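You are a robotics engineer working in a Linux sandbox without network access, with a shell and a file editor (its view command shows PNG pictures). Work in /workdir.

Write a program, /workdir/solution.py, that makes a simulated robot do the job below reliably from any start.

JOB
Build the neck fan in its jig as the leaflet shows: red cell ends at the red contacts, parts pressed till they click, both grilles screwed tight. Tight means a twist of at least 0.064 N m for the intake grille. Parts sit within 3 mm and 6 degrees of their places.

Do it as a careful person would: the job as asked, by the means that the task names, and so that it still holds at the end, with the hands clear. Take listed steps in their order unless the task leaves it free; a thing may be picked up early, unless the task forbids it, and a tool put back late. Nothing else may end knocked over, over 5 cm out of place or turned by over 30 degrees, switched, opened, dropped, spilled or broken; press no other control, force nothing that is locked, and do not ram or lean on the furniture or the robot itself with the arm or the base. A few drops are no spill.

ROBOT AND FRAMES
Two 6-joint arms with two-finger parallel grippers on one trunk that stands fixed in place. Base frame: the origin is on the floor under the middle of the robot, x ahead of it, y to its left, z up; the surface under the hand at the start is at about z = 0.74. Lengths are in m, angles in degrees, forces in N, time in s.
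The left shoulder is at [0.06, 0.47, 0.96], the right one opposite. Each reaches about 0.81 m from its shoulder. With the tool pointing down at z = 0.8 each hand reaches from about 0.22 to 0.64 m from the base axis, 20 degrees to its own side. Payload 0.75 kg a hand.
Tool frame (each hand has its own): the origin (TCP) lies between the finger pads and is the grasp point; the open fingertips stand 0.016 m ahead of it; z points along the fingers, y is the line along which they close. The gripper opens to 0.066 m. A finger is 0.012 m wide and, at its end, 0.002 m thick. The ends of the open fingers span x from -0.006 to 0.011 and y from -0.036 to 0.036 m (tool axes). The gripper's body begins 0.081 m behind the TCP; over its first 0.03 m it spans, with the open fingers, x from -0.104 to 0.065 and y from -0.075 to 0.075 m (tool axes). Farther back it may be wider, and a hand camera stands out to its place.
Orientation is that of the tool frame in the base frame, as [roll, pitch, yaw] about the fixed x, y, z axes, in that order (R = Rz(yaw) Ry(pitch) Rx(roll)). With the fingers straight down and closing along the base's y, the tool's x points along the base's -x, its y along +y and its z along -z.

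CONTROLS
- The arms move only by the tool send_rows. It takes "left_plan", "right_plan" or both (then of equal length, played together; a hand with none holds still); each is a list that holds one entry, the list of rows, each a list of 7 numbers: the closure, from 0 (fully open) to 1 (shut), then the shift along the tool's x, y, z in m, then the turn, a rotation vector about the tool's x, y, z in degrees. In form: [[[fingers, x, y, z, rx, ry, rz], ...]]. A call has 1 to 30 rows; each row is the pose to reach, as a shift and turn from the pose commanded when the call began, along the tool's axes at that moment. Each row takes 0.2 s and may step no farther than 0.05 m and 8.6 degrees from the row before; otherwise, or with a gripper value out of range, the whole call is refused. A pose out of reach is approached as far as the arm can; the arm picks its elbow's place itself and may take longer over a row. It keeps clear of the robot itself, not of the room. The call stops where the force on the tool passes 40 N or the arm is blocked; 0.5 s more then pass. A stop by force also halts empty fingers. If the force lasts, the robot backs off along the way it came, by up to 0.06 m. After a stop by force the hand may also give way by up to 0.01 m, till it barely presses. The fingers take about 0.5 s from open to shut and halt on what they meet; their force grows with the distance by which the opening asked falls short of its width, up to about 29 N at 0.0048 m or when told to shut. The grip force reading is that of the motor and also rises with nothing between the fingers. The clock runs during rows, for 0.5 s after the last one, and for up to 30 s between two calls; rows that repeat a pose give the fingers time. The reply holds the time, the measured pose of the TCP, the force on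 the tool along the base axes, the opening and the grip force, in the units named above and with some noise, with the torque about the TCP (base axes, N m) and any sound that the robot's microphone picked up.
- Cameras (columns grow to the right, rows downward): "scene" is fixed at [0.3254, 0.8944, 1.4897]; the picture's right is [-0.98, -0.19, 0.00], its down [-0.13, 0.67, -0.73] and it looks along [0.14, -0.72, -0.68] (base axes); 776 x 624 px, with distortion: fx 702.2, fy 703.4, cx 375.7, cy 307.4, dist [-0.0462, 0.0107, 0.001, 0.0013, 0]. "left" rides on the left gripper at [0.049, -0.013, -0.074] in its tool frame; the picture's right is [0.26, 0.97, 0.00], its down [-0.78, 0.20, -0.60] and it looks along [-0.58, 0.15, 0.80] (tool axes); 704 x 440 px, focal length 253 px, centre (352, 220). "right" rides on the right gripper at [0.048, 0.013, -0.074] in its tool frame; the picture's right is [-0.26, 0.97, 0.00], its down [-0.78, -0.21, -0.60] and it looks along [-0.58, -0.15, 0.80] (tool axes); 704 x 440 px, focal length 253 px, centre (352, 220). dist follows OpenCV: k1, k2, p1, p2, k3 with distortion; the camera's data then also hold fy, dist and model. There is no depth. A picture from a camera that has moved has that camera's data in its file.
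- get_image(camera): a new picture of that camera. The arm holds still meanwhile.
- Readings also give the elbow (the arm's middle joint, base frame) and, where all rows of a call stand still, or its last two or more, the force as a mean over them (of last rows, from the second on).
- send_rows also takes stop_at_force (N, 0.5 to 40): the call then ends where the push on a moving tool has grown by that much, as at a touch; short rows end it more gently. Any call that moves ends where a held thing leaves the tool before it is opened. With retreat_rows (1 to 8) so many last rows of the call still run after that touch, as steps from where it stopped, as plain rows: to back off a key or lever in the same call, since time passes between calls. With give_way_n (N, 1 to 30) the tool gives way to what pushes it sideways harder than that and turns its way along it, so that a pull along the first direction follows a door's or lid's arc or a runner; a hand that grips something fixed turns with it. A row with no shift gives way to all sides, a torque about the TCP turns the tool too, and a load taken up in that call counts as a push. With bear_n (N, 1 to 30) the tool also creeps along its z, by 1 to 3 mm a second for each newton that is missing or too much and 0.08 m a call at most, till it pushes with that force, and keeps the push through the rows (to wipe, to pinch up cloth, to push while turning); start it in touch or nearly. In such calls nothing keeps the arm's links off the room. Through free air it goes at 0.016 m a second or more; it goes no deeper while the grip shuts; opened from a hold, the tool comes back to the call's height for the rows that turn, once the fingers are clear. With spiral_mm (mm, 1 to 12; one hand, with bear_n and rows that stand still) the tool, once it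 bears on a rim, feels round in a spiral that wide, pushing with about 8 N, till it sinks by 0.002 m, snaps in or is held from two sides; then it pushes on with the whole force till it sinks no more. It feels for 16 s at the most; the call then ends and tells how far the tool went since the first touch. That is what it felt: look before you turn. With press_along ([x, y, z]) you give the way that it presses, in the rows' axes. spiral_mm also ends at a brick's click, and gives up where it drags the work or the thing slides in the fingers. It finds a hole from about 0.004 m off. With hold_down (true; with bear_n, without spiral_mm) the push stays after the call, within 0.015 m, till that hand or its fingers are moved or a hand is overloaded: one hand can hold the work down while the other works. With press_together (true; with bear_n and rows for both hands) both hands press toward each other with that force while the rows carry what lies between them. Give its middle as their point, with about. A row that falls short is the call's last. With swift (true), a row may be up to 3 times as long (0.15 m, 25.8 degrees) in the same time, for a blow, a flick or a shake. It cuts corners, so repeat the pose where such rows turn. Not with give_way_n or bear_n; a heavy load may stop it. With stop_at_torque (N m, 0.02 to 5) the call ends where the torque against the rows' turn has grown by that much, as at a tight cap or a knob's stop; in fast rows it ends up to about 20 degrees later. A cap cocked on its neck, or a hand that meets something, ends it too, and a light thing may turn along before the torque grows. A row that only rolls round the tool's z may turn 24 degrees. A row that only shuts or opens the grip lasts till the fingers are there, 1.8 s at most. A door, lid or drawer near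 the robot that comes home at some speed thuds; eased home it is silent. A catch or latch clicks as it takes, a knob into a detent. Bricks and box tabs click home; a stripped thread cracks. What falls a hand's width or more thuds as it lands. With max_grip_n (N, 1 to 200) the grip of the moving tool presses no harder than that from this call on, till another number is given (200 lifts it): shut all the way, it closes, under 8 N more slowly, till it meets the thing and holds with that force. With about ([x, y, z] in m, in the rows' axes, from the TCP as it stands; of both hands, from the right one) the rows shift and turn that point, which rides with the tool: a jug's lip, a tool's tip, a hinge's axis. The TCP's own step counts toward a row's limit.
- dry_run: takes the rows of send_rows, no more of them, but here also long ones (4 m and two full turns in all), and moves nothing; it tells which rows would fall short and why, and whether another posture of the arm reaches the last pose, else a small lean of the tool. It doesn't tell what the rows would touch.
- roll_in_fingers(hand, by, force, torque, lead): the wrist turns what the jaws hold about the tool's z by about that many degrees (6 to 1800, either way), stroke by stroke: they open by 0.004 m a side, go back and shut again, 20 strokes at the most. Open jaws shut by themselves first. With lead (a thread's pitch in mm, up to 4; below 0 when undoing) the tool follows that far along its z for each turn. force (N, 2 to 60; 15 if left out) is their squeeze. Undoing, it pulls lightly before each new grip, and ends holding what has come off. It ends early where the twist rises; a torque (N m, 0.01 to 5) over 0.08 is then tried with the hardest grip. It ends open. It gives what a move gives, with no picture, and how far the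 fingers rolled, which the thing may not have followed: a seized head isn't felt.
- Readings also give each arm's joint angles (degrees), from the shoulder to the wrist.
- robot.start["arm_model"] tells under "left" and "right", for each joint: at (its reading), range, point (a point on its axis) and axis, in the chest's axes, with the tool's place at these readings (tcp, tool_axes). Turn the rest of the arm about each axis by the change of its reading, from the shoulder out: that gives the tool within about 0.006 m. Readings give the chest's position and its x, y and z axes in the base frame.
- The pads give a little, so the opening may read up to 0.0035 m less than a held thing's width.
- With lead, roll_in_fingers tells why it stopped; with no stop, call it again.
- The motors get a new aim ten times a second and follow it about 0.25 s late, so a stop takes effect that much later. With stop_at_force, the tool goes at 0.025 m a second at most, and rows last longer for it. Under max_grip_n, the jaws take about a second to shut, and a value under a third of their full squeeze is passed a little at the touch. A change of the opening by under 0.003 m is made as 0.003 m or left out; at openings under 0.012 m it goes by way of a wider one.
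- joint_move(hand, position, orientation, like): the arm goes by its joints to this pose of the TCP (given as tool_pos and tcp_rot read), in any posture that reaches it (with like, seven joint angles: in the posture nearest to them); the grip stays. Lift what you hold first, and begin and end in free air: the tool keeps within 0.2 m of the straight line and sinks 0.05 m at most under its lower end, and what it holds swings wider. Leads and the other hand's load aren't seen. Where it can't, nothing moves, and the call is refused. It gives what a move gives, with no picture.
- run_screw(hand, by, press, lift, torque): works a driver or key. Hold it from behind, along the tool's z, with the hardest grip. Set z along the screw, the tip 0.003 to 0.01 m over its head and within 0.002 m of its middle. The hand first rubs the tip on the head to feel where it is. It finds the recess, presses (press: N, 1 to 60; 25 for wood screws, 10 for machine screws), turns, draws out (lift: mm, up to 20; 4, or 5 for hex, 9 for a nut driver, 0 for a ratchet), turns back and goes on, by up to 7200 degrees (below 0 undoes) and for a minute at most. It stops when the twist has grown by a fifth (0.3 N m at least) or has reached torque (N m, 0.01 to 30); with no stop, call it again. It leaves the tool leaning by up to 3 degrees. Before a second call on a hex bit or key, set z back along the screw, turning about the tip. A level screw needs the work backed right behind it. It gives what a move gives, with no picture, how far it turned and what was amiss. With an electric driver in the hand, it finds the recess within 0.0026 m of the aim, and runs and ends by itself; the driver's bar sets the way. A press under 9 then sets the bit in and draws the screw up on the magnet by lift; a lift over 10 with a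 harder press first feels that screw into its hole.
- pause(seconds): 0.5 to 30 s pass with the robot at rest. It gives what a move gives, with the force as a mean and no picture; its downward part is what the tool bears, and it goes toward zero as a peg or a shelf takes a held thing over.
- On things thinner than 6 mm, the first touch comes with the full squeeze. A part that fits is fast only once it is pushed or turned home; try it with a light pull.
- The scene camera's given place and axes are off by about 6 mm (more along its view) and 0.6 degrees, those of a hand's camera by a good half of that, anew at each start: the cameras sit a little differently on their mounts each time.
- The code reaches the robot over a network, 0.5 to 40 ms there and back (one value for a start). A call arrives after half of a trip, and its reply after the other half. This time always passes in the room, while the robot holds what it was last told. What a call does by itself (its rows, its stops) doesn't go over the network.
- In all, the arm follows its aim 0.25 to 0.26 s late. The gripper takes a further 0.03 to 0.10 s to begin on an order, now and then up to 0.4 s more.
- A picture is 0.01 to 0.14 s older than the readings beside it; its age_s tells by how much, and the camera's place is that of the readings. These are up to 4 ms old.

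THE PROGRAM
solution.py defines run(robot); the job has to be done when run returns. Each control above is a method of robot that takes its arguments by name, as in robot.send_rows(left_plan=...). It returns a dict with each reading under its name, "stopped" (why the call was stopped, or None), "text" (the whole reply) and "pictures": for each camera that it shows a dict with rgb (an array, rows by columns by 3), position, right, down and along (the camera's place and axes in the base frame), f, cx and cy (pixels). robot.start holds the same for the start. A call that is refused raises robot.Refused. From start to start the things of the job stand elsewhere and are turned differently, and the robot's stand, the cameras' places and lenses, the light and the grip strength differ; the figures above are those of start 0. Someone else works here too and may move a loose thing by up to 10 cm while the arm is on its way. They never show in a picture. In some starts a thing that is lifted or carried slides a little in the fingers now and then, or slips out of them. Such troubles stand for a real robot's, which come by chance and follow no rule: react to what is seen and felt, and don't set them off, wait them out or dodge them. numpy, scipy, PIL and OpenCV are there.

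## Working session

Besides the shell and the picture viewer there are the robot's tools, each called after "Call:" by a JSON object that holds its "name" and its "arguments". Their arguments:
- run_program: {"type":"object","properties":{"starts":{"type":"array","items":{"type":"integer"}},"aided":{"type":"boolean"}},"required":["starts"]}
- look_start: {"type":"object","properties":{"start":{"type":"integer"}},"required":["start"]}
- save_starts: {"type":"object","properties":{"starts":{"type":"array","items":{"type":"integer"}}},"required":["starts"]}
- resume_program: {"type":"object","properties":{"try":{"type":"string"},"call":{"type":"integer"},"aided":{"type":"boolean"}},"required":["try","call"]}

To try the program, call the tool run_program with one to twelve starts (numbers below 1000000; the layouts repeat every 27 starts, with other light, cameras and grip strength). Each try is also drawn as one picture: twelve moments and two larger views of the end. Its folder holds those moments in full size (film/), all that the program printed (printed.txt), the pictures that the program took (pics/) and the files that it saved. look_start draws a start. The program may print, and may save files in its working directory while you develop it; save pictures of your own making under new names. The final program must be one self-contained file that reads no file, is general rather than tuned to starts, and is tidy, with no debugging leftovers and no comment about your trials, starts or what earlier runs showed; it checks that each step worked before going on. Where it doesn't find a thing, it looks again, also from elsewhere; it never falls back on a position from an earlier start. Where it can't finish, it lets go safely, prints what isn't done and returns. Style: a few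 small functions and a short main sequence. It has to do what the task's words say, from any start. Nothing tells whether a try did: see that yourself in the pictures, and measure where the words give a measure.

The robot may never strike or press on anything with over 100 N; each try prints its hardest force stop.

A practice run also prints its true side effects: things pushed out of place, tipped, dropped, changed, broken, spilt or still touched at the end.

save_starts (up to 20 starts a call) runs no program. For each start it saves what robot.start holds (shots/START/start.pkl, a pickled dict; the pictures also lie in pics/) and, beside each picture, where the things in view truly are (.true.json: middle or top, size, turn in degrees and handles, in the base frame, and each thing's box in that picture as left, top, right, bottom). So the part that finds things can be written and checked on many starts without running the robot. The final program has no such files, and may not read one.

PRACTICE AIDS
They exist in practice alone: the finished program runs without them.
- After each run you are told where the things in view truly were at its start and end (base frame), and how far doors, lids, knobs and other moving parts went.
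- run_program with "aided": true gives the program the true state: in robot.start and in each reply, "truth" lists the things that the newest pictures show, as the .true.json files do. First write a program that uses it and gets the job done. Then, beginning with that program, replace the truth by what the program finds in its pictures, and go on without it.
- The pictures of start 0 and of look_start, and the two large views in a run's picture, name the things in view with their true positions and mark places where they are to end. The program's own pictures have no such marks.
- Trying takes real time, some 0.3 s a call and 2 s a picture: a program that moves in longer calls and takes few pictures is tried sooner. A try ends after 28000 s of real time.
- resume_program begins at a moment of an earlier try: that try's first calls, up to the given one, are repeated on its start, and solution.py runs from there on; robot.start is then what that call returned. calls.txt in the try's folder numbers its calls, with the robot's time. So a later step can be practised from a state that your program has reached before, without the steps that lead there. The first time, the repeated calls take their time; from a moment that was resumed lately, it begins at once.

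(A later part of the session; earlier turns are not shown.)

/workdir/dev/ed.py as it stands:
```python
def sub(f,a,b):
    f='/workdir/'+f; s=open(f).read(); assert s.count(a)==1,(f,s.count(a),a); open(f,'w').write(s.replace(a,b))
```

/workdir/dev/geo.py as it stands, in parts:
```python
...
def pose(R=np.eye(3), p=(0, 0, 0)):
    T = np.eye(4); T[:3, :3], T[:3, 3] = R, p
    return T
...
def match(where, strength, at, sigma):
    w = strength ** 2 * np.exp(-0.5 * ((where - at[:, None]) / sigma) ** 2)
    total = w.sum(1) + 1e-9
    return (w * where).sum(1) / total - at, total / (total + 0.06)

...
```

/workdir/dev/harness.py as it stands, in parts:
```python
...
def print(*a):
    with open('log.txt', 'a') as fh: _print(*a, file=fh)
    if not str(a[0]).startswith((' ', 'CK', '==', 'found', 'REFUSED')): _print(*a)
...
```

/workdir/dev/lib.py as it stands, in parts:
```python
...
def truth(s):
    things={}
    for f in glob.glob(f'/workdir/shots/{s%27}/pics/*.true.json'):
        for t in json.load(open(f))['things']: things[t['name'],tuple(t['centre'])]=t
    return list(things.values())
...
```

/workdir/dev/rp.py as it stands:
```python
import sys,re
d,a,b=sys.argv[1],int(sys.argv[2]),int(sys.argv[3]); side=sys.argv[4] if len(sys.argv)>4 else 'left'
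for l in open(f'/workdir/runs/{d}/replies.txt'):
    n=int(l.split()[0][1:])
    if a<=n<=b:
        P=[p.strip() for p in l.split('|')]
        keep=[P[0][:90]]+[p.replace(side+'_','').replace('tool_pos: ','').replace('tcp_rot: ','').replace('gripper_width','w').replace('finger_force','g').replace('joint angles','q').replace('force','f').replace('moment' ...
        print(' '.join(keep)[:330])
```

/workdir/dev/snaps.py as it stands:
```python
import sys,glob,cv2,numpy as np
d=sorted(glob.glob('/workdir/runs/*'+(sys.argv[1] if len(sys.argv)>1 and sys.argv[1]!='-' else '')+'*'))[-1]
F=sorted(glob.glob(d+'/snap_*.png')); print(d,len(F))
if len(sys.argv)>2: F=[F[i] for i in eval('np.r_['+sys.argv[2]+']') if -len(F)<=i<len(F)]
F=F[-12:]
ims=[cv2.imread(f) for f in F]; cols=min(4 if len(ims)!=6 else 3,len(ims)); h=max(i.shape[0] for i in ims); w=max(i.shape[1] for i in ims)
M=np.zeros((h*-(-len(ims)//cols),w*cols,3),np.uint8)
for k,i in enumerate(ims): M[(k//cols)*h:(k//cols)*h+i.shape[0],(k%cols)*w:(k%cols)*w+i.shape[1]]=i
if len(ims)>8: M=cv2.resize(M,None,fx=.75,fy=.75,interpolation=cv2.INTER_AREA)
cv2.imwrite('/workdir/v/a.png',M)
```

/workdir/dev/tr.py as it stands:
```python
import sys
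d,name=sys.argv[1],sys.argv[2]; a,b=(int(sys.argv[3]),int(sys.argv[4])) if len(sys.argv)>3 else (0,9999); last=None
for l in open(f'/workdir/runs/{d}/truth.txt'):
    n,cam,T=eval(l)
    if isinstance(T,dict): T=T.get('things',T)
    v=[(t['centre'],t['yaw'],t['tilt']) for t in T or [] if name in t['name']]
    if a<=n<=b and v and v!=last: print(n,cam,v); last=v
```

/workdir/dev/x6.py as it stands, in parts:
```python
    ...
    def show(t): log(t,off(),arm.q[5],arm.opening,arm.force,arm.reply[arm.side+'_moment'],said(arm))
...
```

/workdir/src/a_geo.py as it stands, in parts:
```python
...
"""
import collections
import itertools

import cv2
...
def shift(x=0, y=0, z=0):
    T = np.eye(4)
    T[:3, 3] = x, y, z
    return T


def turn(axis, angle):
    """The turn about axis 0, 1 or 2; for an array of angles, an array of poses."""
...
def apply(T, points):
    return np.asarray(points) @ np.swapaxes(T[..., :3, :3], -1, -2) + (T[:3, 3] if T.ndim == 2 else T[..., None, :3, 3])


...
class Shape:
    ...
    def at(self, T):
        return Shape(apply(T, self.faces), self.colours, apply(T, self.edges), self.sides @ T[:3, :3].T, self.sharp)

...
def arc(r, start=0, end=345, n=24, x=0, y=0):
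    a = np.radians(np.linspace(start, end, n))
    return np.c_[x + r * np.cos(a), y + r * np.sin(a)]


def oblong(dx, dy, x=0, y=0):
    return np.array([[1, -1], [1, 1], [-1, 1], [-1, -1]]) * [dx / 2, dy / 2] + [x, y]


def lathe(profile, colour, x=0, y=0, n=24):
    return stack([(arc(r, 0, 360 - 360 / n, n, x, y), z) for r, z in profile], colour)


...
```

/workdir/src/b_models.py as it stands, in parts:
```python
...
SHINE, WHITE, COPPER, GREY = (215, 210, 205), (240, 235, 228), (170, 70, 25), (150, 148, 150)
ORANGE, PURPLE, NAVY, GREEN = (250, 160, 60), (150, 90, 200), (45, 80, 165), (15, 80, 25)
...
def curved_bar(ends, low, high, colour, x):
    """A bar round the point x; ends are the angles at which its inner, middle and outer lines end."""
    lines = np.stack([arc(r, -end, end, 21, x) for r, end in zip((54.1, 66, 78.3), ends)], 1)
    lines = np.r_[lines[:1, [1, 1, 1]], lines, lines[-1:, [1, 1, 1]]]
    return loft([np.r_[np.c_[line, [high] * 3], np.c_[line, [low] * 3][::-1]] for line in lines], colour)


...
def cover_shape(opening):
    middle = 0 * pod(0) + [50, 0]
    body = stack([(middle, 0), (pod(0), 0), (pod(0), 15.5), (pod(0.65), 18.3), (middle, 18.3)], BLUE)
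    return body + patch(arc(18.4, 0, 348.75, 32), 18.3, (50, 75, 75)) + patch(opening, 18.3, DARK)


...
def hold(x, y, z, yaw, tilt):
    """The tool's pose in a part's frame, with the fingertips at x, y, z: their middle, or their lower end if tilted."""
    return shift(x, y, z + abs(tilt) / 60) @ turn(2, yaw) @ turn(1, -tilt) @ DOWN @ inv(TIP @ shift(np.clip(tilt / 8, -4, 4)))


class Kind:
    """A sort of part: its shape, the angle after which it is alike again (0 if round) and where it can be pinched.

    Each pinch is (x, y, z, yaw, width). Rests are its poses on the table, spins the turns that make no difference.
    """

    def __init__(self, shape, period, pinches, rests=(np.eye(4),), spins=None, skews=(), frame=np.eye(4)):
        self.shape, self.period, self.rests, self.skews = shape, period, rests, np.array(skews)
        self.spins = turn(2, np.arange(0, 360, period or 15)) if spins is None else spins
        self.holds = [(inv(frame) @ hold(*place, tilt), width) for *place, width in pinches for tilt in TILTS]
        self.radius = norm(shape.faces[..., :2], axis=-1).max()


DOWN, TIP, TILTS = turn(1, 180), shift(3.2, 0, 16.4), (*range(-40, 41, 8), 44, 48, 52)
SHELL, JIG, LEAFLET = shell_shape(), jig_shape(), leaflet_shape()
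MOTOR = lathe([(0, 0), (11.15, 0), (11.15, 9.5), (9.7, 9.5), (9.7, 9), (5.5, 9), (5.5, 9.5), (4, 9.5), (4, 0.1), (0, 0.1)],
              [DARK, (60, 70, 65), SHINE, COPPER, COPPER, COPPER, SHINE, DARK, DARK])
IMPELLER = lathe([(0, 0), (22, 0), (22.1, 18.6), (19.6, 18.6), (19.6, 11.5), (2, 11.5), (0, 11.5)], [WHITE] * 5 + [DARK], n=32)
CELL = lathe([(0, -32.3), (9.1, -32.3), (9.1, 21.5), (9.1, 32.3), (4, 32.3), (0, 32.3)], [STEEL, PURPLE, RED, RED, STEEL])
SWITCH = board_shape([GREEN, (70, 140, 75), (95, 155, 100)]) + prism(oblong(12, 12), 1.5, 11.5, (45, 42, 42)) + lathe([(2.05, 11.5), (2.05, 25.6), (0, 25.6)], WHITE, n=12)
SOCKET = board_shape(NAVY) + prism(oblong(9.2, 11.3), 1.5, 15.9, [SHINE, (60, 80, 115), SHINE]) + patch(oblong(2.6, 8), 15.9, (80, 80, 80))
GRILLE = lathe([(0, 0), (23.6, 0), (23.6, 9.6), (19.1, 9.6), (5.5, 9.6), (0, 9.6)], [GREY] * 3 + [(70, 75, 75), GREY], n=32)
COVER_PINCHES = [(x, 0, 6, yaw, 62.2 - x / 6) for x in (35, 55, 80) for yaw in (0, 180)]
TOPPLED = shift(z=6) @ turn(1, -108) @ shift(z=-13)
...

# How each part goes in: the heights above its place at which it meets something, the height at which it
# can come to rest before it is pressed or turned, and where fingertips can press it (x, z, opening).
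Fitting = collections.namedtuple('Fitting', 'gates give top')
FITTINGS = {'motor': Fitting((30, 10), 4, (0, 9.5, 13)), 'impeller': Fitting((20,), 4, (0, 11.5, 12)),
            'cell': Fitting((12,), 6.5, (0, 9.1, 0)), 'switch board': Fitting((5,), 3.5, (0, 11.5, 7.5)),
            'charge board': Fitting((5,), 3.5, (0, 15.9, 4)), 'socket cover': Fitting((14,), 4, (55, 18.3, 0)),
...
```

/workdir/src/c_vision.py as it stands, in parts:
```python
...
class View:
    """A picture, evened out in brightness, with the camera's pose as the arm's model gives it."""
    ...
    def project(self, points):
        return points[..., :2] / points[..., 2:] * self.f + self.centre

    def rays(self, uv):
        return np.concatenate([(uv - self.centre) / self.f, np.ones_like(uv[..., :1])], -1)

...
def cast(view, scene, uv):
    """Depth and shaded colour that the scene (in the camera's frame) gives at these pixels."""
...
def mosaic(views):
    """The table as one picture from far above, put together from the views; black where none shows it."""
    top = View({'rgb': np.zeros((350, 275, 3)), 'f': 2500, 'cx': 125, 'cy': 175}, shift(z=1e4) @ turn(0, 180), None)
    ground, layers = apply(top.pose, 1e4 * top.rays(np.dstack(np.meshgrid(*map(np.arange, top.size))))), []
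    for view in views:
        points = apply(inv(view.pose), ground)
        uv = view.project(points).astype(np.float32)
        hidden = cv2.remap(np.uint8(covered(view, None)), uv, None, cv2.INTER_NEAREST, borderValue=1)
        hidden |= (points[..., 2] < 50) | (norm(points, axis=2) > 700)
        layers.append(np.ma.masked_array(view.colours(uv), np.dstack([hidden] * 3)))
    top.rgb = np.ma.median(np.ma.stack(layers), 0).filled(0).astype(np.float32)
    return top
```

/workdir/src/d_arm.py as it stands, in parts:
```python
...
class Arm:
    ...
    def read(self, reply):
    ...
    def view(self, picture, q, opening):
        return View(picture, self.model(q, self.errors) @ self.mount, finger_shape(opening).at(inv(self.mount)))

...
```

```bash
cd /workdir/runs; grep -A14 "CK 13 1077" 040_start35/printed.txt | cut -c1-250; python ../dev/tr.py 040_start35 button 1060 1160 | cut -c1-200; python ../dev/rp.py 040_start35 1084 1098 right | cut -c1-220; grep -A14 "CK 06 477" 040_start33/printed.txt | cut -c1-250;  python ../dev/tr.py 040_start33 switch 460 510 | cut -c1-200; grep -A14 "CK 06 560" 040_start31/printed.txt | cut -c1-250
```

```text
CK 13 1077
== button right FINAL [118.8 -66. ] from [ -91.35 -326.38   -0.21] lean 23.82 24.0 width 14.2 t 1580.8
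  sight 0.86 0.91 [-0.39  0.35  1.87  0.01 -0.02 -0.  ]
    snap 61
   lower 12.01 3.4/9.6/0 1.2/6.5/0 1.0/3.3/-0 0.1/1.3/-0 0.5/0.9/-0 0.3/-0.3/1 drag 1.6
  sight 0.82 0.88 [-0.22  0.08  1.24  0.02 -0.01 -0.  ]
    snap 62
   lower 0.5 0.7/9.8/-1 0.3/7.1/1 0.6/3.9/0 0.6/1.4/1 0.5/0.6/0 drag 2.1
  closed 0.0 14.2 25.9
button: the fingers did not get it
CK 13 1097
== button right FINAL [118.8 -66. ] from [ -91.97 -325.96    2.9 ] lean 23.77 24.0 width 14.2 t 1615.6
  sight 0.88 0.9 [-4.85 -8.22  0.74 -0.01 -0.01 -0.  ]
    snap 63
   lower 12.01 0.8/14.8/0 1.0/14.7/-1 1.1/14.7/0 1.1/14.6/-0 1.2/14.6/-1 1.4/14.6/-0 1.5/14.5/0 1.5/14.4/-0 1.6/14.4/-0 1.8/14.3/1 1.8/14.3/0 2.2/12.9/-0 0.9/11.0/-0 0.9/10.9/1 0.8/10.8/2 0.7/10.7/1 0.7/10.6/1 0.7/10.5/1 0.7/10.5/2 0.6/10.4/1 0.6/10.
1077 right [([0.374, 0.054, 0.767], -91.0, 0)]
1082 right [([0.374, 0.054, 0.767], -91.0, 0), ([0.228, -0.205, 0.745], -178.0, 0)]
1104 right [([0.374, 0.054, 0.767], -91.0, 0), ([0.223, -0.213, 0.745], 159.0, 0)]
1154 right [([0.374, 0.054, 0.767], -91.0, 0), ([0.218, -0.224, 0.747], -133.0, 90)]
#1084 send_rows [] t: 1593.1 [0.2305, -0.1958, 0.7841] [178.8, -21.5, -132.3] f: [0.0, 1.7, 1.8] m: [-0.06, 0.0, -0.03] w: 0.0657 g: 0.0 q: [55.6, 28.6, 0.0, 109.9, 4.6, 62.8, 5.2]
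#1085 send_rows [] t: 1594.5 [0.2287, -0.1985, 0.7786] [179.0, -22.5, -132.2] f: [-2.0, -2.4, 1.6] m: [-0.05, 0.04, -0.1] w: 0.0657 g: 0.1 q: [55.6, 29.7, 0.0, 109.9, 4.5, 62.8, 5.1]
#1086 send_rows [] t: 1595.4 [0.2302, -0.1968, 0.7756] [178.9, -21.9, -132.1] f: [-2.5, -2.5, 1.8] m: [-0.09, 0.07, -0.05] w: 0.0657 g: 0.1 q: [55.6, 30.0, 0.0, 109.9, 4.5, 61.8, 5.0]
#1087 send_rows [] t: 1596.3 [0.231, -0.195, 0.7726] [178.5, -21.3, -131.5] f: [-1.1, -0.3, 1.4] m: [-0.07, 0.0, -0.02] w: 0.0657 g: 0.1 q: [55.6, 30.3, 0.0, 109.9, 4.7, 60.9, 4.3]
#1088 send_rows [] t: 1597.2 [0.2303, -0.1956, 0.7705] [178.5, -21.6, -131.5] f: [-1.3, -2.4, 1.3] m: [-0.04, 0.04, 0.01] w: 0.0657 g: 0.1 q: [55.6, 30.7, 0.0, 109.9, 4.7, 60.9, 4.3]
#1089 send_rows [] t: 1598.1 [0.2305, -0.1953, 0.7701] [178.5, -21.5, -131.5] f: [-0.4, -1.4, 1.3] m: [-0.03, 0.07, 0.01] w: 0.0657 g: 0.0 q: [55.6, 30.7, 0.0, 109.9, 4.7, 60.7, 4.3]
#1090 send_rows [] t: 1599.0 [0.2302, -0.196, 0.7688] [178.5, -21.7, -131.5] f: [-1.6, -2.7, 2.2] m: [-0.02, -0.03, -0.03] w: 0.0657 g: 0.0 q: [55.6, 30.9, 0.0, 109.9, 4.7, 60.7, 4.3]
#1091 get_image [('camera', 'right')] taken
#1092 send_rows [] t: 1600.5 [0.2299, -0.1963, 0.7686] [178.5, -21.8, -131.5] f: [-1.7, -1.8, 0.4] m: [0.08, -0.07, -0.02] w: 0.0336 g: 0.0 q: [55.6, 31.0, 0.0, 109.8, 4.7, 60.8, 4.3]
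#1093 send_rows [] t: 1601.4 [0.2304, -0.1957, 0.766] [178.5, -21.7, -131.5] f: [-1.7, -1.4, 2.6] m: [-0.07, 0.01, 0.01] w: 0.0336 g: 0.1 q: [55.6, 31.4, 0.0, 109.8, 4.7, 60.3, 4.3]
#1094 send_rows [] t: 1602.3 [0.2306, -0.1959, 0.7628] [178.6, -21.6, -131.6] f: [-0.9, -1.5, 2.1] m: [-0.06, 0.01, 0.04] w: 0.0336 g: 0.1 q: [55.6, 31.8, 0.0, 109.8, 4.7, 59.8, 4.3]
#1095 send_rows [] t: 1603.2 [0.2306, -0.1959, 0.7603] [178.6, -21.6, -131.6] f: [-0.7, -1.9, 3.0] m: [-0.07, 0.0, 0.04] w: 0.0336 g: 0.0 q: [55.6, 32.2, 0.0, 109.8, 4.7, 59.5, 4.3]
#1096 send_rows [] t: 1604.1 [0.2305, -0.1958, 0.7595] [178.6, -21.6, -131.6] f: [-0.7, -1.8, 2.2] m: [-0.12, -0.02, 0.03] w: 0.0336 g: 0.1 q: [55.6, 32.3, 0.0, 109.8, 4.7, 59.3, 4.3]
#1097 send_rows [] t: 1605.5 [0.2311, -0.1954, 0.7588] [178.3, -21.5, -131.8] f: [0.6, -0.9, 2.3] m: [-0.04, 0.04, 0.04] w: 0.0 g: 25.9 q: [55.4, 32.4, 0.0, 109.7, 5.0, 59.2, 4.1]
#1098 send_rows [] t: 1606.8 [0.2308, -0.1957, 0.7586] [178.3, -21.7, -131.8] f: [-1.4, -2.3, 1.8] m: [0.0, -0.03, 0.02] w: 0.008 g: 0.0 q: [55.4, 32.5, 0.0, 109.7, 5.0, 59.3, 4.1]
CK 06 477
== switch board left FINAL [118.8 -66. ] from [-123.38 -147.96    0.  ] lean 16.0 16.0 width 4.1 t 552.7
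  sight 0.8 0.79 [-4.01  5.39 -2.8  -0.53  0.07 -9.88]
    snap 30
   lower 18.28 1.6/9.4/-0 2.2/5.2/-0 1.5/1.2/-0 0.8/-0.1/-1 drag 1.5
  sight 0.79 0.73 [ 0.79 -0.72  1.3  -0.3   0.15  0.05]
    snap 31
   lower 0.5 1.8/10.8/1 2.1/8.4/-1 0.4/5.6/0 0.8/1.9/-0 1.4/-0.5/1 1.1/-0.2/-1 1.2/-0.5/-1 0.4/-0.3/0 drag 1.9
  closed 0.0 4.1 25.4
switch board: the fingers did not get it
CK 06 498
== switch board left FINAL [118.8 -66. ] from [-126.61 -143.31   -1.51] lean 16.85 16.0 width 4.1 t 709.5
  sight 0.04 0.01 [ 2.14  0.97  0.05  0.01 -0.04 -2.66]
    snap 32
switch board: it is not where it was
465 right [([0.287, -0.025, 0.82], -135.0, 31)]
481 left [([0.296, -0.024, 0.753], -146.0, 0)]
505 left [([0.308, 0.021, 0.753], -98.0, 0)]
CK 06 560
== switch board right FINAL [118.8 -66. ] from [ 126.27 -400.37    0.  ] lean 16.0 16.0 width 4.1 t 778.6
  sight 0.77 0.68 [ 2.07  7.22 -1.65  0.12 -0.39  2.87]
    snap 34
   lower 18.28 3.6/11.7/0 2.0/9.0/0 0.3/5.3/0 1.9/2.1/-0 1.7/0.6/-0 drag 1.9
  sight 0.71 0.59 [-0.51 -0.49 -0.06  0.08 -0.04  0.84]
    snap 35
   lower 0.5 3.2/12.5/-1 1.2/9.8/0 0.7/6.7/0 0.8/3.8/0 1.5/-0.3/-0 1.1/-0.5/-2 1.2/-1.1/-1 1.0/-1.4/0 1.5/-2.8/-1 0.4/-2.7/-1 drag 2.2
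  closed 10.9 4.1 33.3
switch board: the fingers did not get it
CK 06 583
== switch board right FINAL [118.8 -66. ] from [ 127.83 -393.64   -1.71] lean 16.44 16.0 width 4.1 t 815.1
  sight 0.38 0.6 [ 3.41  2.46  1.16 -0.19  0.03  7.37]
    snap 36
switch board: it is not where it was
```

```bash
cd /workdir/runs; cat > /tmp/z.py <<'E'
import glob,re,collections,numpy as np
S=collections.defaultdict(list)
for f in sorted(glob.glob('040_*/printed.txt')+glob.glob('038*/printed.txt')):
    out=[];cur=None
    for l in open(f):
        s=l.strip()
        if s.startswith('=='):
            m=re.match(r'== (.*) (left|right) (FINAL|to) (\[.*?\]) from \[(.*?)\]',s); p=[float(x) for x in m[5].split()]
            cur=[m[1][:6],m[2][0],p,[],None,None]; out.append(cur)
        elif s.startswith('sight') and cur: cur[3].append(float(s.split('[')[1].split()[2]))
        elif s.startswith('down') and cur: cur[4]=float(s.split('[')[1].split()[2])
        elif s.startswith('load') and cur and cur[5] is None: cur[5]=(float(s.split('[')[1].split()[2]),float(s.split('[')[2].split()[2]))
    print(f); 
    print('  '.join(f'{c[0]}{c[1]}({c[2][0]:.0f},{c[2][1]:.0f}) z{c[2][2]+sum(c[3]):.1f}'+(f' L{c[5][1]:.1f}' if c[5] else '')+(f' d{c[4]:.1f}' if c[4] is not None else '')+';' for c in out[:20] if len(c[3])==2))
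E
python /tmp/z.py
```

```text
038_start29/printed.txt
motorr(133,-177) z-0.9 L0.9 d-1.0;  motorl(-124,1) z-0.5 L-0.1;  motorr(-67,-282) z-1.5 L-0.8;  impellr(-46,-203) z-0.6 L-0.3 d-0.1;  impelll(-124,2) z-0.5 L-0.4;  impellr(41,-276) z-0.8 L-2.3;  celll(-58,276) z14.8;  celll(-58,233) z14.5;  celll(-62,233) z14.4 L-1.5 d15.2;  celll(-125,100) z9.6;  celll(-124,99) z9.7;  celll(-124,99) z9.7;  celll(-124,99) z9.7;
040_start30/printed.txt
motorr(-122,-251) z-1.0 L0.4 d-2.5;  motorl(-124,-49) z-0.1 L-0.4;  motorr(-33,-283) z-0.8 L-0.4;  impellr(-77,-195) z-0.7 L-0.3 d-1.6;  impelll(-124,-49) z0.1 L-0.6;  impellr(-10,-345) z-0.2 L0.1;  celll(-96,220) z14.1 L-0.2;
040_start31/printed.txt
motorl(-95,-37) z-0.4 L-0.7;  motorr(-121,-381) z-1.8 L-0.7;  impellr(35,-229) z-1.2 L-0.6 d-1.2;  impelll(-125,-51) z-0.0 L-0.3;  impellr(-64,-233) z-0.9 L-0.1;  celll(-103,201) z14.4 L-0.2;  celll(-86,159) z14.9 L0.0 d10.3;  cellr(-124,-1) z8.7 L1.0;  switchr(-144,-132) z6.6 L0.7 d5.8;  switchr(175,-387) z7.4 L-0.7 d4.9;  switchr(126,-400) z-1.7;
040_start32/printed.txt
motorl(-77,-93) z-0.8 L-0.7;  motorr(34,-298) z-1.5 L0.1 d-1.0;  motorl(-124,-98) z-0.9 L-0.7;  impelll(-105,-37) z-0.3 L0.6;  impelll(-93,-193) z-0.0 L0.9;  celll(-37,280) z15.4 L0.3;  celll(-46,237) z15.5 L0.6;  switchl(-75,359) z8.5 L-1.8 d5.1;  switchl(-123,350) z-2.7 L-3.2;  chargel(-46,175) z0.6 L2.3;  socketl(62,181) z-0.7 L0.0;  buttonl(132,358) z-0.2 L-0.3;  griller(153,-175) z-2.1 L-1.0 d-1.2;  grillel(-125,-300) z-0.6;  grillel(-124,-300) z-0.5;  grillel(-124,-300) z-0.6;  grillel(-124,-300) z-0.4;  grillel(-124,-300) z-0.4;  grillel(-124,-300) z-0.5;
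040_start33/printed.txt
motorl(-135,-60) z-0.9 L-0.7;  motorr(232,-233) z-2.2 L-0.7;  impelll(-102,6) z-0.4 L0.0;  impellr(-34,-358) z-2.0 L-0.2;  celll(-112,222) z15.2 L-1.2;  celll(-96,182) z14.7 L0.5;  switchr(-70,-140) z6.7 L-1.0 d6.5;  switchr(-17,-209) z7.6 L-1.0 d4.5;  switchl(-123,-148) z-1.5;
040_start34/printed.txt
motorl(-107,-111) z0.1 L-0.5;  motorr(-15,-292) z-1.9 L-0.0 d-1.9;  motorl(-125,-150) z0.1 L-0.1;
040_start35/printed.txt
motorl(-93,-260) z-2.8 L-0.2;  motorr(255,-267) z-1.0 L-0.6;  impelll(-94,-77) z-2.1 L-0.0;  impellr(10,-255) z-1.1 L0.3;  celll(-101,235) z14.5 L-1.0;  celll(-97,185) z14.7 L-0.5;  switchl(-70,325) z9.0 L-0.5 d9.7;  switchl(176,388) z11.1 L-1.1 d7.7;  switchl(74,401) z0.4 L0.5;  chargel(-92,-154) z-1.1 L1.0;  socketl(104,183) z0.6 L0.2;  buttonl(120,265) z1.1 L0.2;  grillel(65,-181) z-1.4 L0.3;  griller(126,-362) z-0.1 L0.7;  padr(181,-234) z0.0 L-0.2 d-0.7;  padr(76,-401) z0.2 L0.6;  buttonr(-91,-326) z2.9;  buttonr(-92,-326) z4.1;
040_start36/printed.txt
motorl(-100,-59) z-0.6 L-0.2;  motorr(-116,-271) z-1.8 L-1.3;  impellr(-19,-198) z-0.7 L-0.1 d-0.5;  impelll(-124,-49) z-0.3 L0.6;  impellr(12,-392) z-1.3 L0.3;  celll(-34,294) z14.2 L-1.6;  celll(-56,255) z13.8 L1.2;  switchr(-90,-174) z8.4 L-0.3;
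040_start38/printed.txt
motorr(-47,-359) z-1.5 L0.4 d-2.1;  motorl(-125,-51) z-1.6 L-0.1;  motorr(-68,-419) z-1.6 L-0.5;  impellr(-84,-161) z-1.2 L-1.7 d-1.3;  impelll(-124,-48) z-1.3 L0.5;  impellr(9,-192) z-1.4 L0.2;  celll(-100,166) z14.1 L-4.6;  celll(-113,124) z13.6 L-0.3;  switchr(51,-260) z8.3 L-1.4 d5.3;  switchl(-124,-98) z-1.6 L-0.2;  charger(-108,-217) z-0.2 L1.7 d-0.7;  chargel(-125,-99) z0.1 L2.7;  socketl(61,194) z0.6 L-0.1;  buttonl(2,315) z-0.2 L0.4;  griller(110,-201) z-1.2 L-1.0 d-0.5;  grillel(-124,-49) z0.1;  grillel(-106,-103) z-1.0 L-0.1;  griller(127,-313) z-1.2 L0.0;
```

```bash
cd /workdir/dev; python snaps.py 040_start35 61,62,63,66,70,75; python - <<'E'
from lib import *
for t in truth(0):
    print(t['name'],t.get('size'),t['centre'])
E
```

```text
/workdir/runs/040_start35 80
blower motor [0.022, 0.022, 0.01] [0.441, -0.098, 0.745]
white impeller [0.044, 0.044, 0.019] [0.315, 0.046, 0.749]
purple cell [0.018, 0.065, 0.018] [0.327, 0.411, 0.754]
charge board [0.023, 0.019, 0.016] [0.444, -0.025, 0.748]
socket cover [0.062, 0.171, 0.019] [0.564, 0.391, 0.749]
intake grille [0.048, 0.048, 0.01] [0.558, -0.009, 0.745]
blower motor [0.022, 0.022, 0.01] [0.385, -0.108, 0.745]
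white impeller [0.044, 0.044, 0.019] [0.281, -0.102, 0.749]
purple cell [0.018, 0.065, 0.018] [0.314, 0.369, 0.754]
switch board [0.023, 0.019, 0.026] [0.361, 0.133, 0.749]
button cover [0.062, 0.171, 0.019] [0.583, 0.501, 0.749]
intake grille [0.048, 0.048, 0.01] [0.575, -0.114, 0.745]
orange button [0.014, 0.014, 0.01] [0.351, -0.057, 0.745]
neck pad [0.148, 0.059, 0.014] [0.665, -0.091, 0.747]
neck fan shell [0.194, 0.229, 0.034] [0.503, 0.17, 0.765]
cell cradle [0.088, 0.048, 0.008] [0.321, 0.391, 0.744]
```

View /workdir/v/a.png

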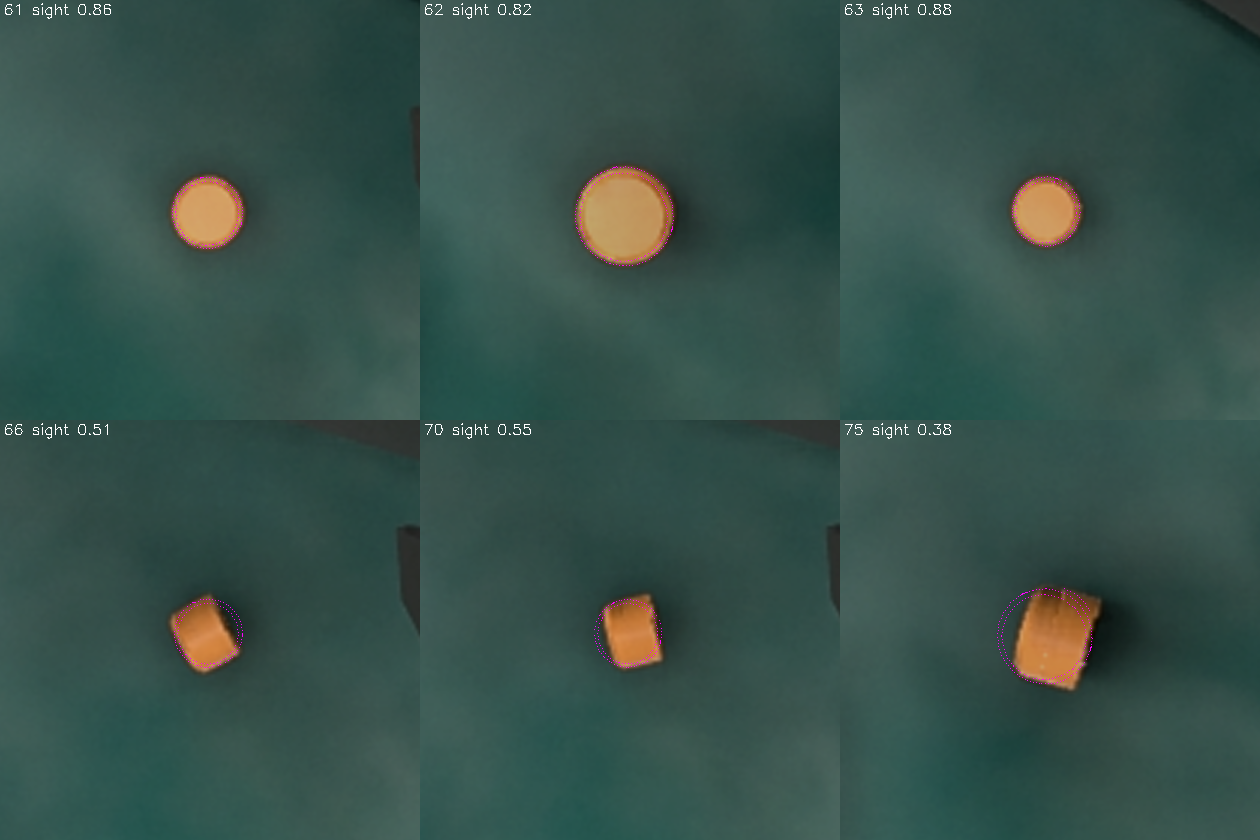

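```bash
cd /workdir; cp -r src /tmp/src_bak2; cat > /tmp/e1.py <<'E'
import sys; sys.path.insert(0,'/workdir/dev')
from ed import sub
sub('src/a_geo.py','import collections\nimport itertools','import collections\nimport functools\nimport itertools')
s=open('/workdir/src/b_models.py').read()
a=s.index('class Kind:'); b=s.index('DOWN, TIP, TILTS')
s=s[:a]+'''def on_table(shape, T):
    """The pose in which a shape that is turned by T touches the table, over the origin."""
    points = apply(T, shape.faces.reshape(-1, 3))
    return shift(*-points.mean(0)[:2], -points[:, 2].min()) @ T


class Kind:
    """A sort of part: its shape, the angle after which it is alike again (0 if round) and where it can be pinched.

    Each pinch is (x, y, z, yaw, width). Each side is (axis, angle, z, width): the turn by which it can topple, and where
    it is then pinched along that axis. Rests are its usual poses on the table, spins the turns that make no difference,
    skews the angles by which the closing fingers may turn it, and sway how far it can pitch and roll when it falls.
    """

    def __init__(self, shape, period, pinches, sides=(), rests=(np.eye(4),), spins=None, skews=(), sway=(180, 110)):
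        self.shape, self.period, self.sides, self.rests, self.skews, self.sway = shape, period, sides, rests, np.array(skews), sway
        self.spins = turn(2, np.arange(0, 360, period or 15)) if spins is None else spins
        points = shape.faces.reshape(-1, 3)
        self.middle = shift(*(points.min(0) + points.max(0)) / 2)
        self.radius = norm(apply(inv(self.middle), points), axis=1).max()
        self.holds = [(hold(*place, tilt), width) for *place, width in pinches for tilt in TILTS]
        self.turners = [(shift(z=z) @ turn(2, 90 - 90 * axis) @ turn(1, tilt) @ inv(TIP @ shift(z=-3.3)), width)
                        for axis, _, z, width in sides for tilt in range(0, 360, 8)]
        if not period:
            self.turners += [(self.middle @ turn(0, 180) @ inv(self.middle) @ grip, width) for grip, width in self.holds]

    def stages(self, pose):
        """The legs that a part may need from this pose on, the last first: its holds, and how it is let go and picked up."""
        stages = [(self.holds, self.rests[-1], self.rests[-1])] * 3
        if self.sides and pose[2, 2] < 0.95:
            axis, angle, *_ = max(self.sides, key=lambda side: abs(pose[2, 1 - side[0]]))
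            leaning, lying, over = (on_table(self.shape, turn(axis, a)) for a in (30, angle, 180))
            stages += [(self.turners, *pair) for pair in ((leaning, lying), (lying, lying), (lying, over), (over, over))]
        return stages


def disc(shape, x, z):
    """A round kind of part that is pinched at x, z."""
    width, _, height = np.ptp(shape.faces.reshape(-1, 3), axis=0)
    return Kind(shape, 0, [(x, 0, z, 0, width)], [(1, 90, height / 2, width)])


'''+s[b:]
a=s.index("COVER_PINCHES ="); b=s.index("# How each part goes in")
s=s[:a]+'''BUTTON = lathe([(0, 0), (7.15, 0), (7.15, 8.8), (5.9, 9.6), (0, 9.6)], ORANGE)
COVER_PINCHES = [(x, 0, 6, yaw, 62.2 - x / 6) for x in (35, 55, 80) for yaw in (0, 180)]
BOARD_SIDES = [(1, 108, 0.75, 23), (0, 112, 0.75, 19.1)]
KINDS = {
    'motor': disc(MOTOR, 0, 4.5),
    'impeller': disc(IMPELLER, 0, 11),
    'cell': Kind(CELL.at(turn(1, 90)), 360, [(0, 0, -4, yaw, 18.2) for yaw in (0, 180)], rests=[shift(z=14.5), shift(z=9.1)],
                 spins=turn(0, np.arange(-24, 25, 12)), sway=(40, 0)),
    'switch board': Kind(SWITCH, 180, [(0, 0, 4.5, yaw, 12) for yaw in (0, 90)] + [(0, 0, 15, yaw, 4.1) for yaw in (30, 45, 60, 120, 135, 150)],
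                         BOARD_SIDES, [shift(z=6) @ turn(1, -108) @ shift(z=-13), np.eye(4)]),
    'charge board': Kind(SOCKET, 180, [(0, 0, 7, 0, 11.3), (0, 0, 7, 90, 9.2)], BOARD_SIDES),
    'socket cover': Kind(cover_shape(oblong(5, 10.6, 119.4)), 360, COVER_PINCHES, sway=(20, 35)),
    'button cover': Kind(cover_shape(arc(3.9, x=119.4)), 360, COVER_PINCHES, sway=(20, 35)),
    'grille': disc(GRILLE, -1.5, 4),
    'pad': Kind(curved_bar((69.3, 69, 72.5), 0, 13.5, GREY, -66), 360,
                [(*arc(66, a, a, 1, -66)[0], 4 if abs(a) < 50 else 7, a + yaw, 24.2) for a in range(-60, 61, 12) for yaw in (90, -90)],
                skews=(-24, -12, 12, 24), sway=(35, 20)),
    'button': disc(BUTTON, 0, 2),
}

'''+s[b:]
s=s.replace("'cell': Fitting((12,), 6.5,","'cell': Fitting((12,), 3.5,")
open('/workdir/src/b_models.py','w').write(s)

s=open('/workdir/src/c_vision.py').read()
s=s.replace("""top = View({'rgb': np.zeros((350, 275, 3)), 'f': 2500, 'cx': 125, 'cy': 175}, shift(z=1e4) @ turn(0, 180), None)""",
"""top = View({'rgb': np.zeros((375, 300, 3)), 'f': 2500, 'cx': 137.5, 'cy': 187.5}, shift(z=1e4) @ turn(0, 180), None)""")
s+='''

# ---------------------------------------------------------------- finding a part that may lie anyhow

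def mismatch(seen, paint):
    """From 0 to 1: how unlike the seen colours are to the painted ones, in any likely light."""
    light = np.clip((seen * paint).sum(-1) / (paint ** 2).sum(-1), 0.65, 1.25)
    off = ((seen - light[..., None] * paint) ** 2).sum(-1)
    return off / (off + 700)


@functools.cache
def aspects(kind):
    """How a part looks from all round: the directions, and for each some points of it, their colours and its area."""
    lens = View({'rgb': np.zeros((48, 48, 3)), 'f': 24000 / kind.radius, 'cx': 24, 'cy': 24}, DOWN, None)
    uv, shape, table = np.indices((48, 48)).reshape(2, -1).T, kind.shape.at(inv(kind.middle)), []
    for a in range(0, 181, 12):
        for b in np.linspace(0, 360, int(30 * np.sin(np.radians(a))) + 1, endpoint=False):
            T = shift(z=1000) @ turn(0, a) @ turn(2, b)
            depth, paint = cast(lens, shape.at(T), uv)
            hits = np.flatnonzero(depth < 2000)
            k = hits[np.linspace(0, len(hits) - 1, 150).astype(int)]
            table.append((T[2, :3], apply(inv(T), lens.rays(uv[k]) * depth[k, None]), paint[k], len(hits)))
    return [np.float32(column) for column in zip(*table)]


class Clues:
    """Where a view differs from what the known scene (world) would show."""

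    def __init__(self, view, scene):
        uv = np.indices(view.size[::-1] // 2)[::-1].reshape(2, -1).T * 2 + 0.5
        image = np.column_stack(cast(view, view.hand + scene.at(inv(view.pose)), uv)).reshape(*view.size[::-1] // 2, 4)
        image = np.float32(image).repeat(2, 0).repeat(2, 1)
        self.view, self.depth = view, image[..., 0]
        self.odd = np.min([mismatch(view.rgb, np.roll(image[..., 1:], step, (0, 1))) for step in itertools.product((-2, 0, 2), repeat=2)], 0)

    def places(self, kind, count, dice):
        """Points of the scene at which something of the part's colours shows."""
        tints = np.unique(kind.shape.colours, axis=0)
        alike = self.odd - np.min([mismatch(self.view.rgb, 0.9 * tint) for tint in tints], 0)
        chance = (cv2.blur(np.maximum(alike, 0), (5, 5)) ** 2 * (self.depth < 600) * (self.depth > 110)).ravel() + 1e-12
        v, u = np.unravel_index(dice.choice(len(chance), count, p=chance / chance.sum()), self.depth.shape)
        return apply(self.view.pose, self.view.rays(np.c_[u, v]) * (self.depth[v, u] - dice.uniform(0, 20, count))[:, None])

    def support(self, kind, poses):
        """How much of the difference the part would explain with its middle at each of these poses."""
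        directions, points, colours, areas = aspects(kind)
        T = np.float32(inv(self.view.pose) @ poses)
        k = ((T[:, None, :3, 3] @ T[:, :3, :3])[:, 0] @ directions.T).argmax(1)
        seen = apply(T, points[k])
        uv = np.rint(self.view.project(seen)).astype(int)
        u, v = np.moveaxis(uv.clip(0, self.view.size - 1), -1, 0)
        shown = (seen[..., 2] < self.depth[v, u] + 3) & (u == uv[..., 0]) & (v == uv[..., 1])
        return ((self.odd[v, u] - mismatch(self.view.rgb[v, u], colours[k])) * shown).mean(1) * areas[k] / areas.max()


def guess_poses(clues, kind):
    """The likeliest poses of a part's middle: random ones at first, which climb toward better support."""
    def posed(numbers):
        T = turn(2, numbers[:, 3]) @ turn(1, numbers[:, 4]) @ turn(0, numbers[:, 5])
        T[:, :3, 3] = numbers[:, :3]
        return T

    def support(numbers):
        return sum(clue.support(kind, posed(numbers)) for clue in clues) / len(clues)
    dice, sway = np.random.default_rng(0), np.array([400, *kind.sway])
    places = np.concatenate([clue.places(kind, 4000, dice) for clue in clues])
    angles = dice.uniform(-sway, sway, places.shape) * np.where(dice.random((len(places), 1)) < 0.5, [1, 0.03, 0.03], 1)
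    numbers = np.c_[places + dice.normal(0, [kind.radius / 4] * 2 + [0], places.shape), angles]
    scores, reach = support(numbers), np.array([kind.radius / 6 + 3] * 2 + [6, 25, *np.minimum(sway[1:] / 3, 25)])
    for count, size in zip(np.geomspace(150, 12, 16).astype(int), np.geomspace(1, 0.1, 16)):
        best = numbers[np.argsort(-scores)[:count]]
        tries = best[:, None] + size * reach * dice.normal(size=(count, 2500 // count, 6)) * (np.arange(2500 // count) > 0)[:, None]
        tries[..., 4:] = tries[..., 4:].clip(-1.2 * sway[1:], 1.2 * sway[1:])
        scores = support(tries.reshape(-1, 6)).reshape(count, -1)
        numbers, scores = tries[np.arange(count), scores.argmax(1)], scores.max(1)
    return scores, posed(numbers)
'''
open('/workdir/src/c_vision.py','w').write(s)
E
python /tmp/e1.py; ls runs/040_start35/pics | head -8; ls runs/040_start35/pics | wc -l; cat runs/040_start35/pics/$(ls runs/040_start35/pics | grep json | tail -1) | cut -c1-600; ls runs/038_start29/ | grep -v snap | tr '\n' ' '; ls runs/038_start29/pics | grep png | tr '\n' ' '; ls runs/040_start34/pics | grep png | tr '\n' ' '; ls runs/040_start34 | grep ck
```

```text
000_left.json
000_left.png
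000_right.json
000_right.png
000_scene.json
000_scene.png
003_left.json
003_left.png
248
{"position": [0.2813, 0.0892, 0.8959], "right": [0.6143, 0.7874, 0.0503], "down": [0.6352, -0.5314, 0.5604], "along": [0.468, -0.3123, -0.8266], "f": 253.0, "cx": 352.0, "cy": 220.0, "age_s": 0.018}
calls.txt ck_00_58.pkl ck_00_95.pkl ck_01_161.pkl ck_02_222.pkl ck_02_258.pkl ck_03_302.pkl ck_04_361.pkl ck_04_386.pkl ck_04_416.pkl ck_04_478.pkl ck_04_565.pkl ck_04_574.pkl ck_04_584.pkl ck_04_612.pkl ck_04_630.pkl ck_04_648.pkl film film.png pics printed.txt solution.py 000_left.png 000_right.png 000_scene.png 003_left.png 005_left.png 008_left.png 011_left.png 016_left.png 019_left.png 020_right.png 025_right.png 027_right.png 031_right.png 033_right.png 037_right.png 041_right.png 043_right.png 045_right.png 047_right.png 050_right.png 052_right.png 055_left.png 058_left.png 060_left.png 062_left.png 064_left.png 067_left.png 072_right.png 081_right.png 100_right.png 118_left.png 129_left.png 146_left.png 154_left.png 166_left.png 191_right.png 199_right.png 212_right.png 219_right.png 230_right.png 257_right.png 264_right.png 281_right.png 297_left.png 304_left.png 318_left.png 326_left.png 343_right.png 351_right.png 367_right.png 375_right.png 406_left.png 414_left.png 429_left.png 431_left.png 433_left.png 435_left.png 437_left.png 439_left.png 441_left.png 443_left.png 447_right.png 449_right.png 452_right.png 454_right.png 456_right.png 458_right.png 462_left.png 464_left.png 466_left.png 468_left.png 470_left.png 472_left.png 474_left.png 476_left.png 479_right.png 481_right.png 483_right.png 485_right.png 487_right.png 489_right.png 492_right.png 494_right.png 496_right.png 499_right.png 503_left.png 511_left.png 529_left.png 532_left.png 539_left.png 554_left.png 563_left.png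 572_left.png 578_left.png 595_left.png 604_left.png 621_left.png 631_left.png 641_left.png 652_left.png 660_left.png 672_left.png 680_left.png 690_left.png 698_left.png 709_left.png 716_left.png 000_left.png 000_right.png 000_scene.png 003_left.png 005_left.png 008_left.png 011_left.png 016_left.png 019_left.png 020_right.png 024_right.png 027_right.png 031_right.png 034_right.png 038_right.png 040_right.png 042_right.png 044_right.png 047_right.png 049_right.png 052_left.png 055_left.png 057_left.png 059_left.png 061_left.png 064_left.png 069_left.png 079_left.png 092_left.png 101_left.png 119_left.png 142_right.png 151_right.png 175_right.png 198_left.png 206_left.png 220_left.png 227_left.png 237_left.png 248_left.png 250_left.png 252_left.png 254_left.png 256_left.png 258_left.png 260_left.png 262_left.png 265_right.png 267_right.png 270_right.png 272_right.png 274_right.png 276_right.png 279_left.png 281_left.png 284_left.png 286_left.png 288_left.png 290_left.png 293_left.png 295_left.png 300_right.png 302_right.png 304_right.png 306_right.png 308_right.png 310_right.png 314_right.png 317_left.png 320_right.png 323_left.png 325_left.png 327_left.png 329_left.png 331_left.png 334_left.png 336_left.png 338_left.png 341_right.png 343_right.png 345_right.png 347_right.png 349_right.png 351_right.png 355_left.png 357_left.png 359_left.png 361_left.png 363_left.png 365_left.png 367_left.png 369_left.png 373_right.png 375_right.png 377_right.png 379_right.png 381_right.png 383_right.png 387_left.png 389_left.png 391_left.png 393_left.png 395_left.png 397_left.png 399_left.png 401_left.png 405_right.png 407_right.png 409_right.png 411_right.png 413_right.png 415_right.png 419_left.png 421_left.png 423_left.png 425_left.png 427_left.png 429_left.png 431_left.png 433_left.png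 436_right.png 438_right.png 440_right.png 442_right.png 444_right.png 446_right.png 450_left.png 452_left.png 455_left.png 457_left.png 459_left.png 461_left.png 463_left.png 465_left.png 470_right.png 472_right.png 474_right.png 476_right.png 478_right.png 480_right.png 483_right.png 486_left.png 489_left.png 492_left.png 494_left.png 498_right.png 502_left.png 504_left.png 506_left.png 508_left.png 510_left.png 512_left.png 514_left.png 516_left.png 520_right.png 522_right.png 524_right.png 526_right.png 528_right.png 530_right.png ck_00_56.pkl
ck_01_118.pkl
ck_01_162.pkl
ck_01_210.pkl
ck_01_244.pkl
ck_01_286.pkl
ck_01_316.pkl
ck_01_347.pkl
ck_01_378.pkl
ck_01_408.pkl
ck_01_458.pkl
```

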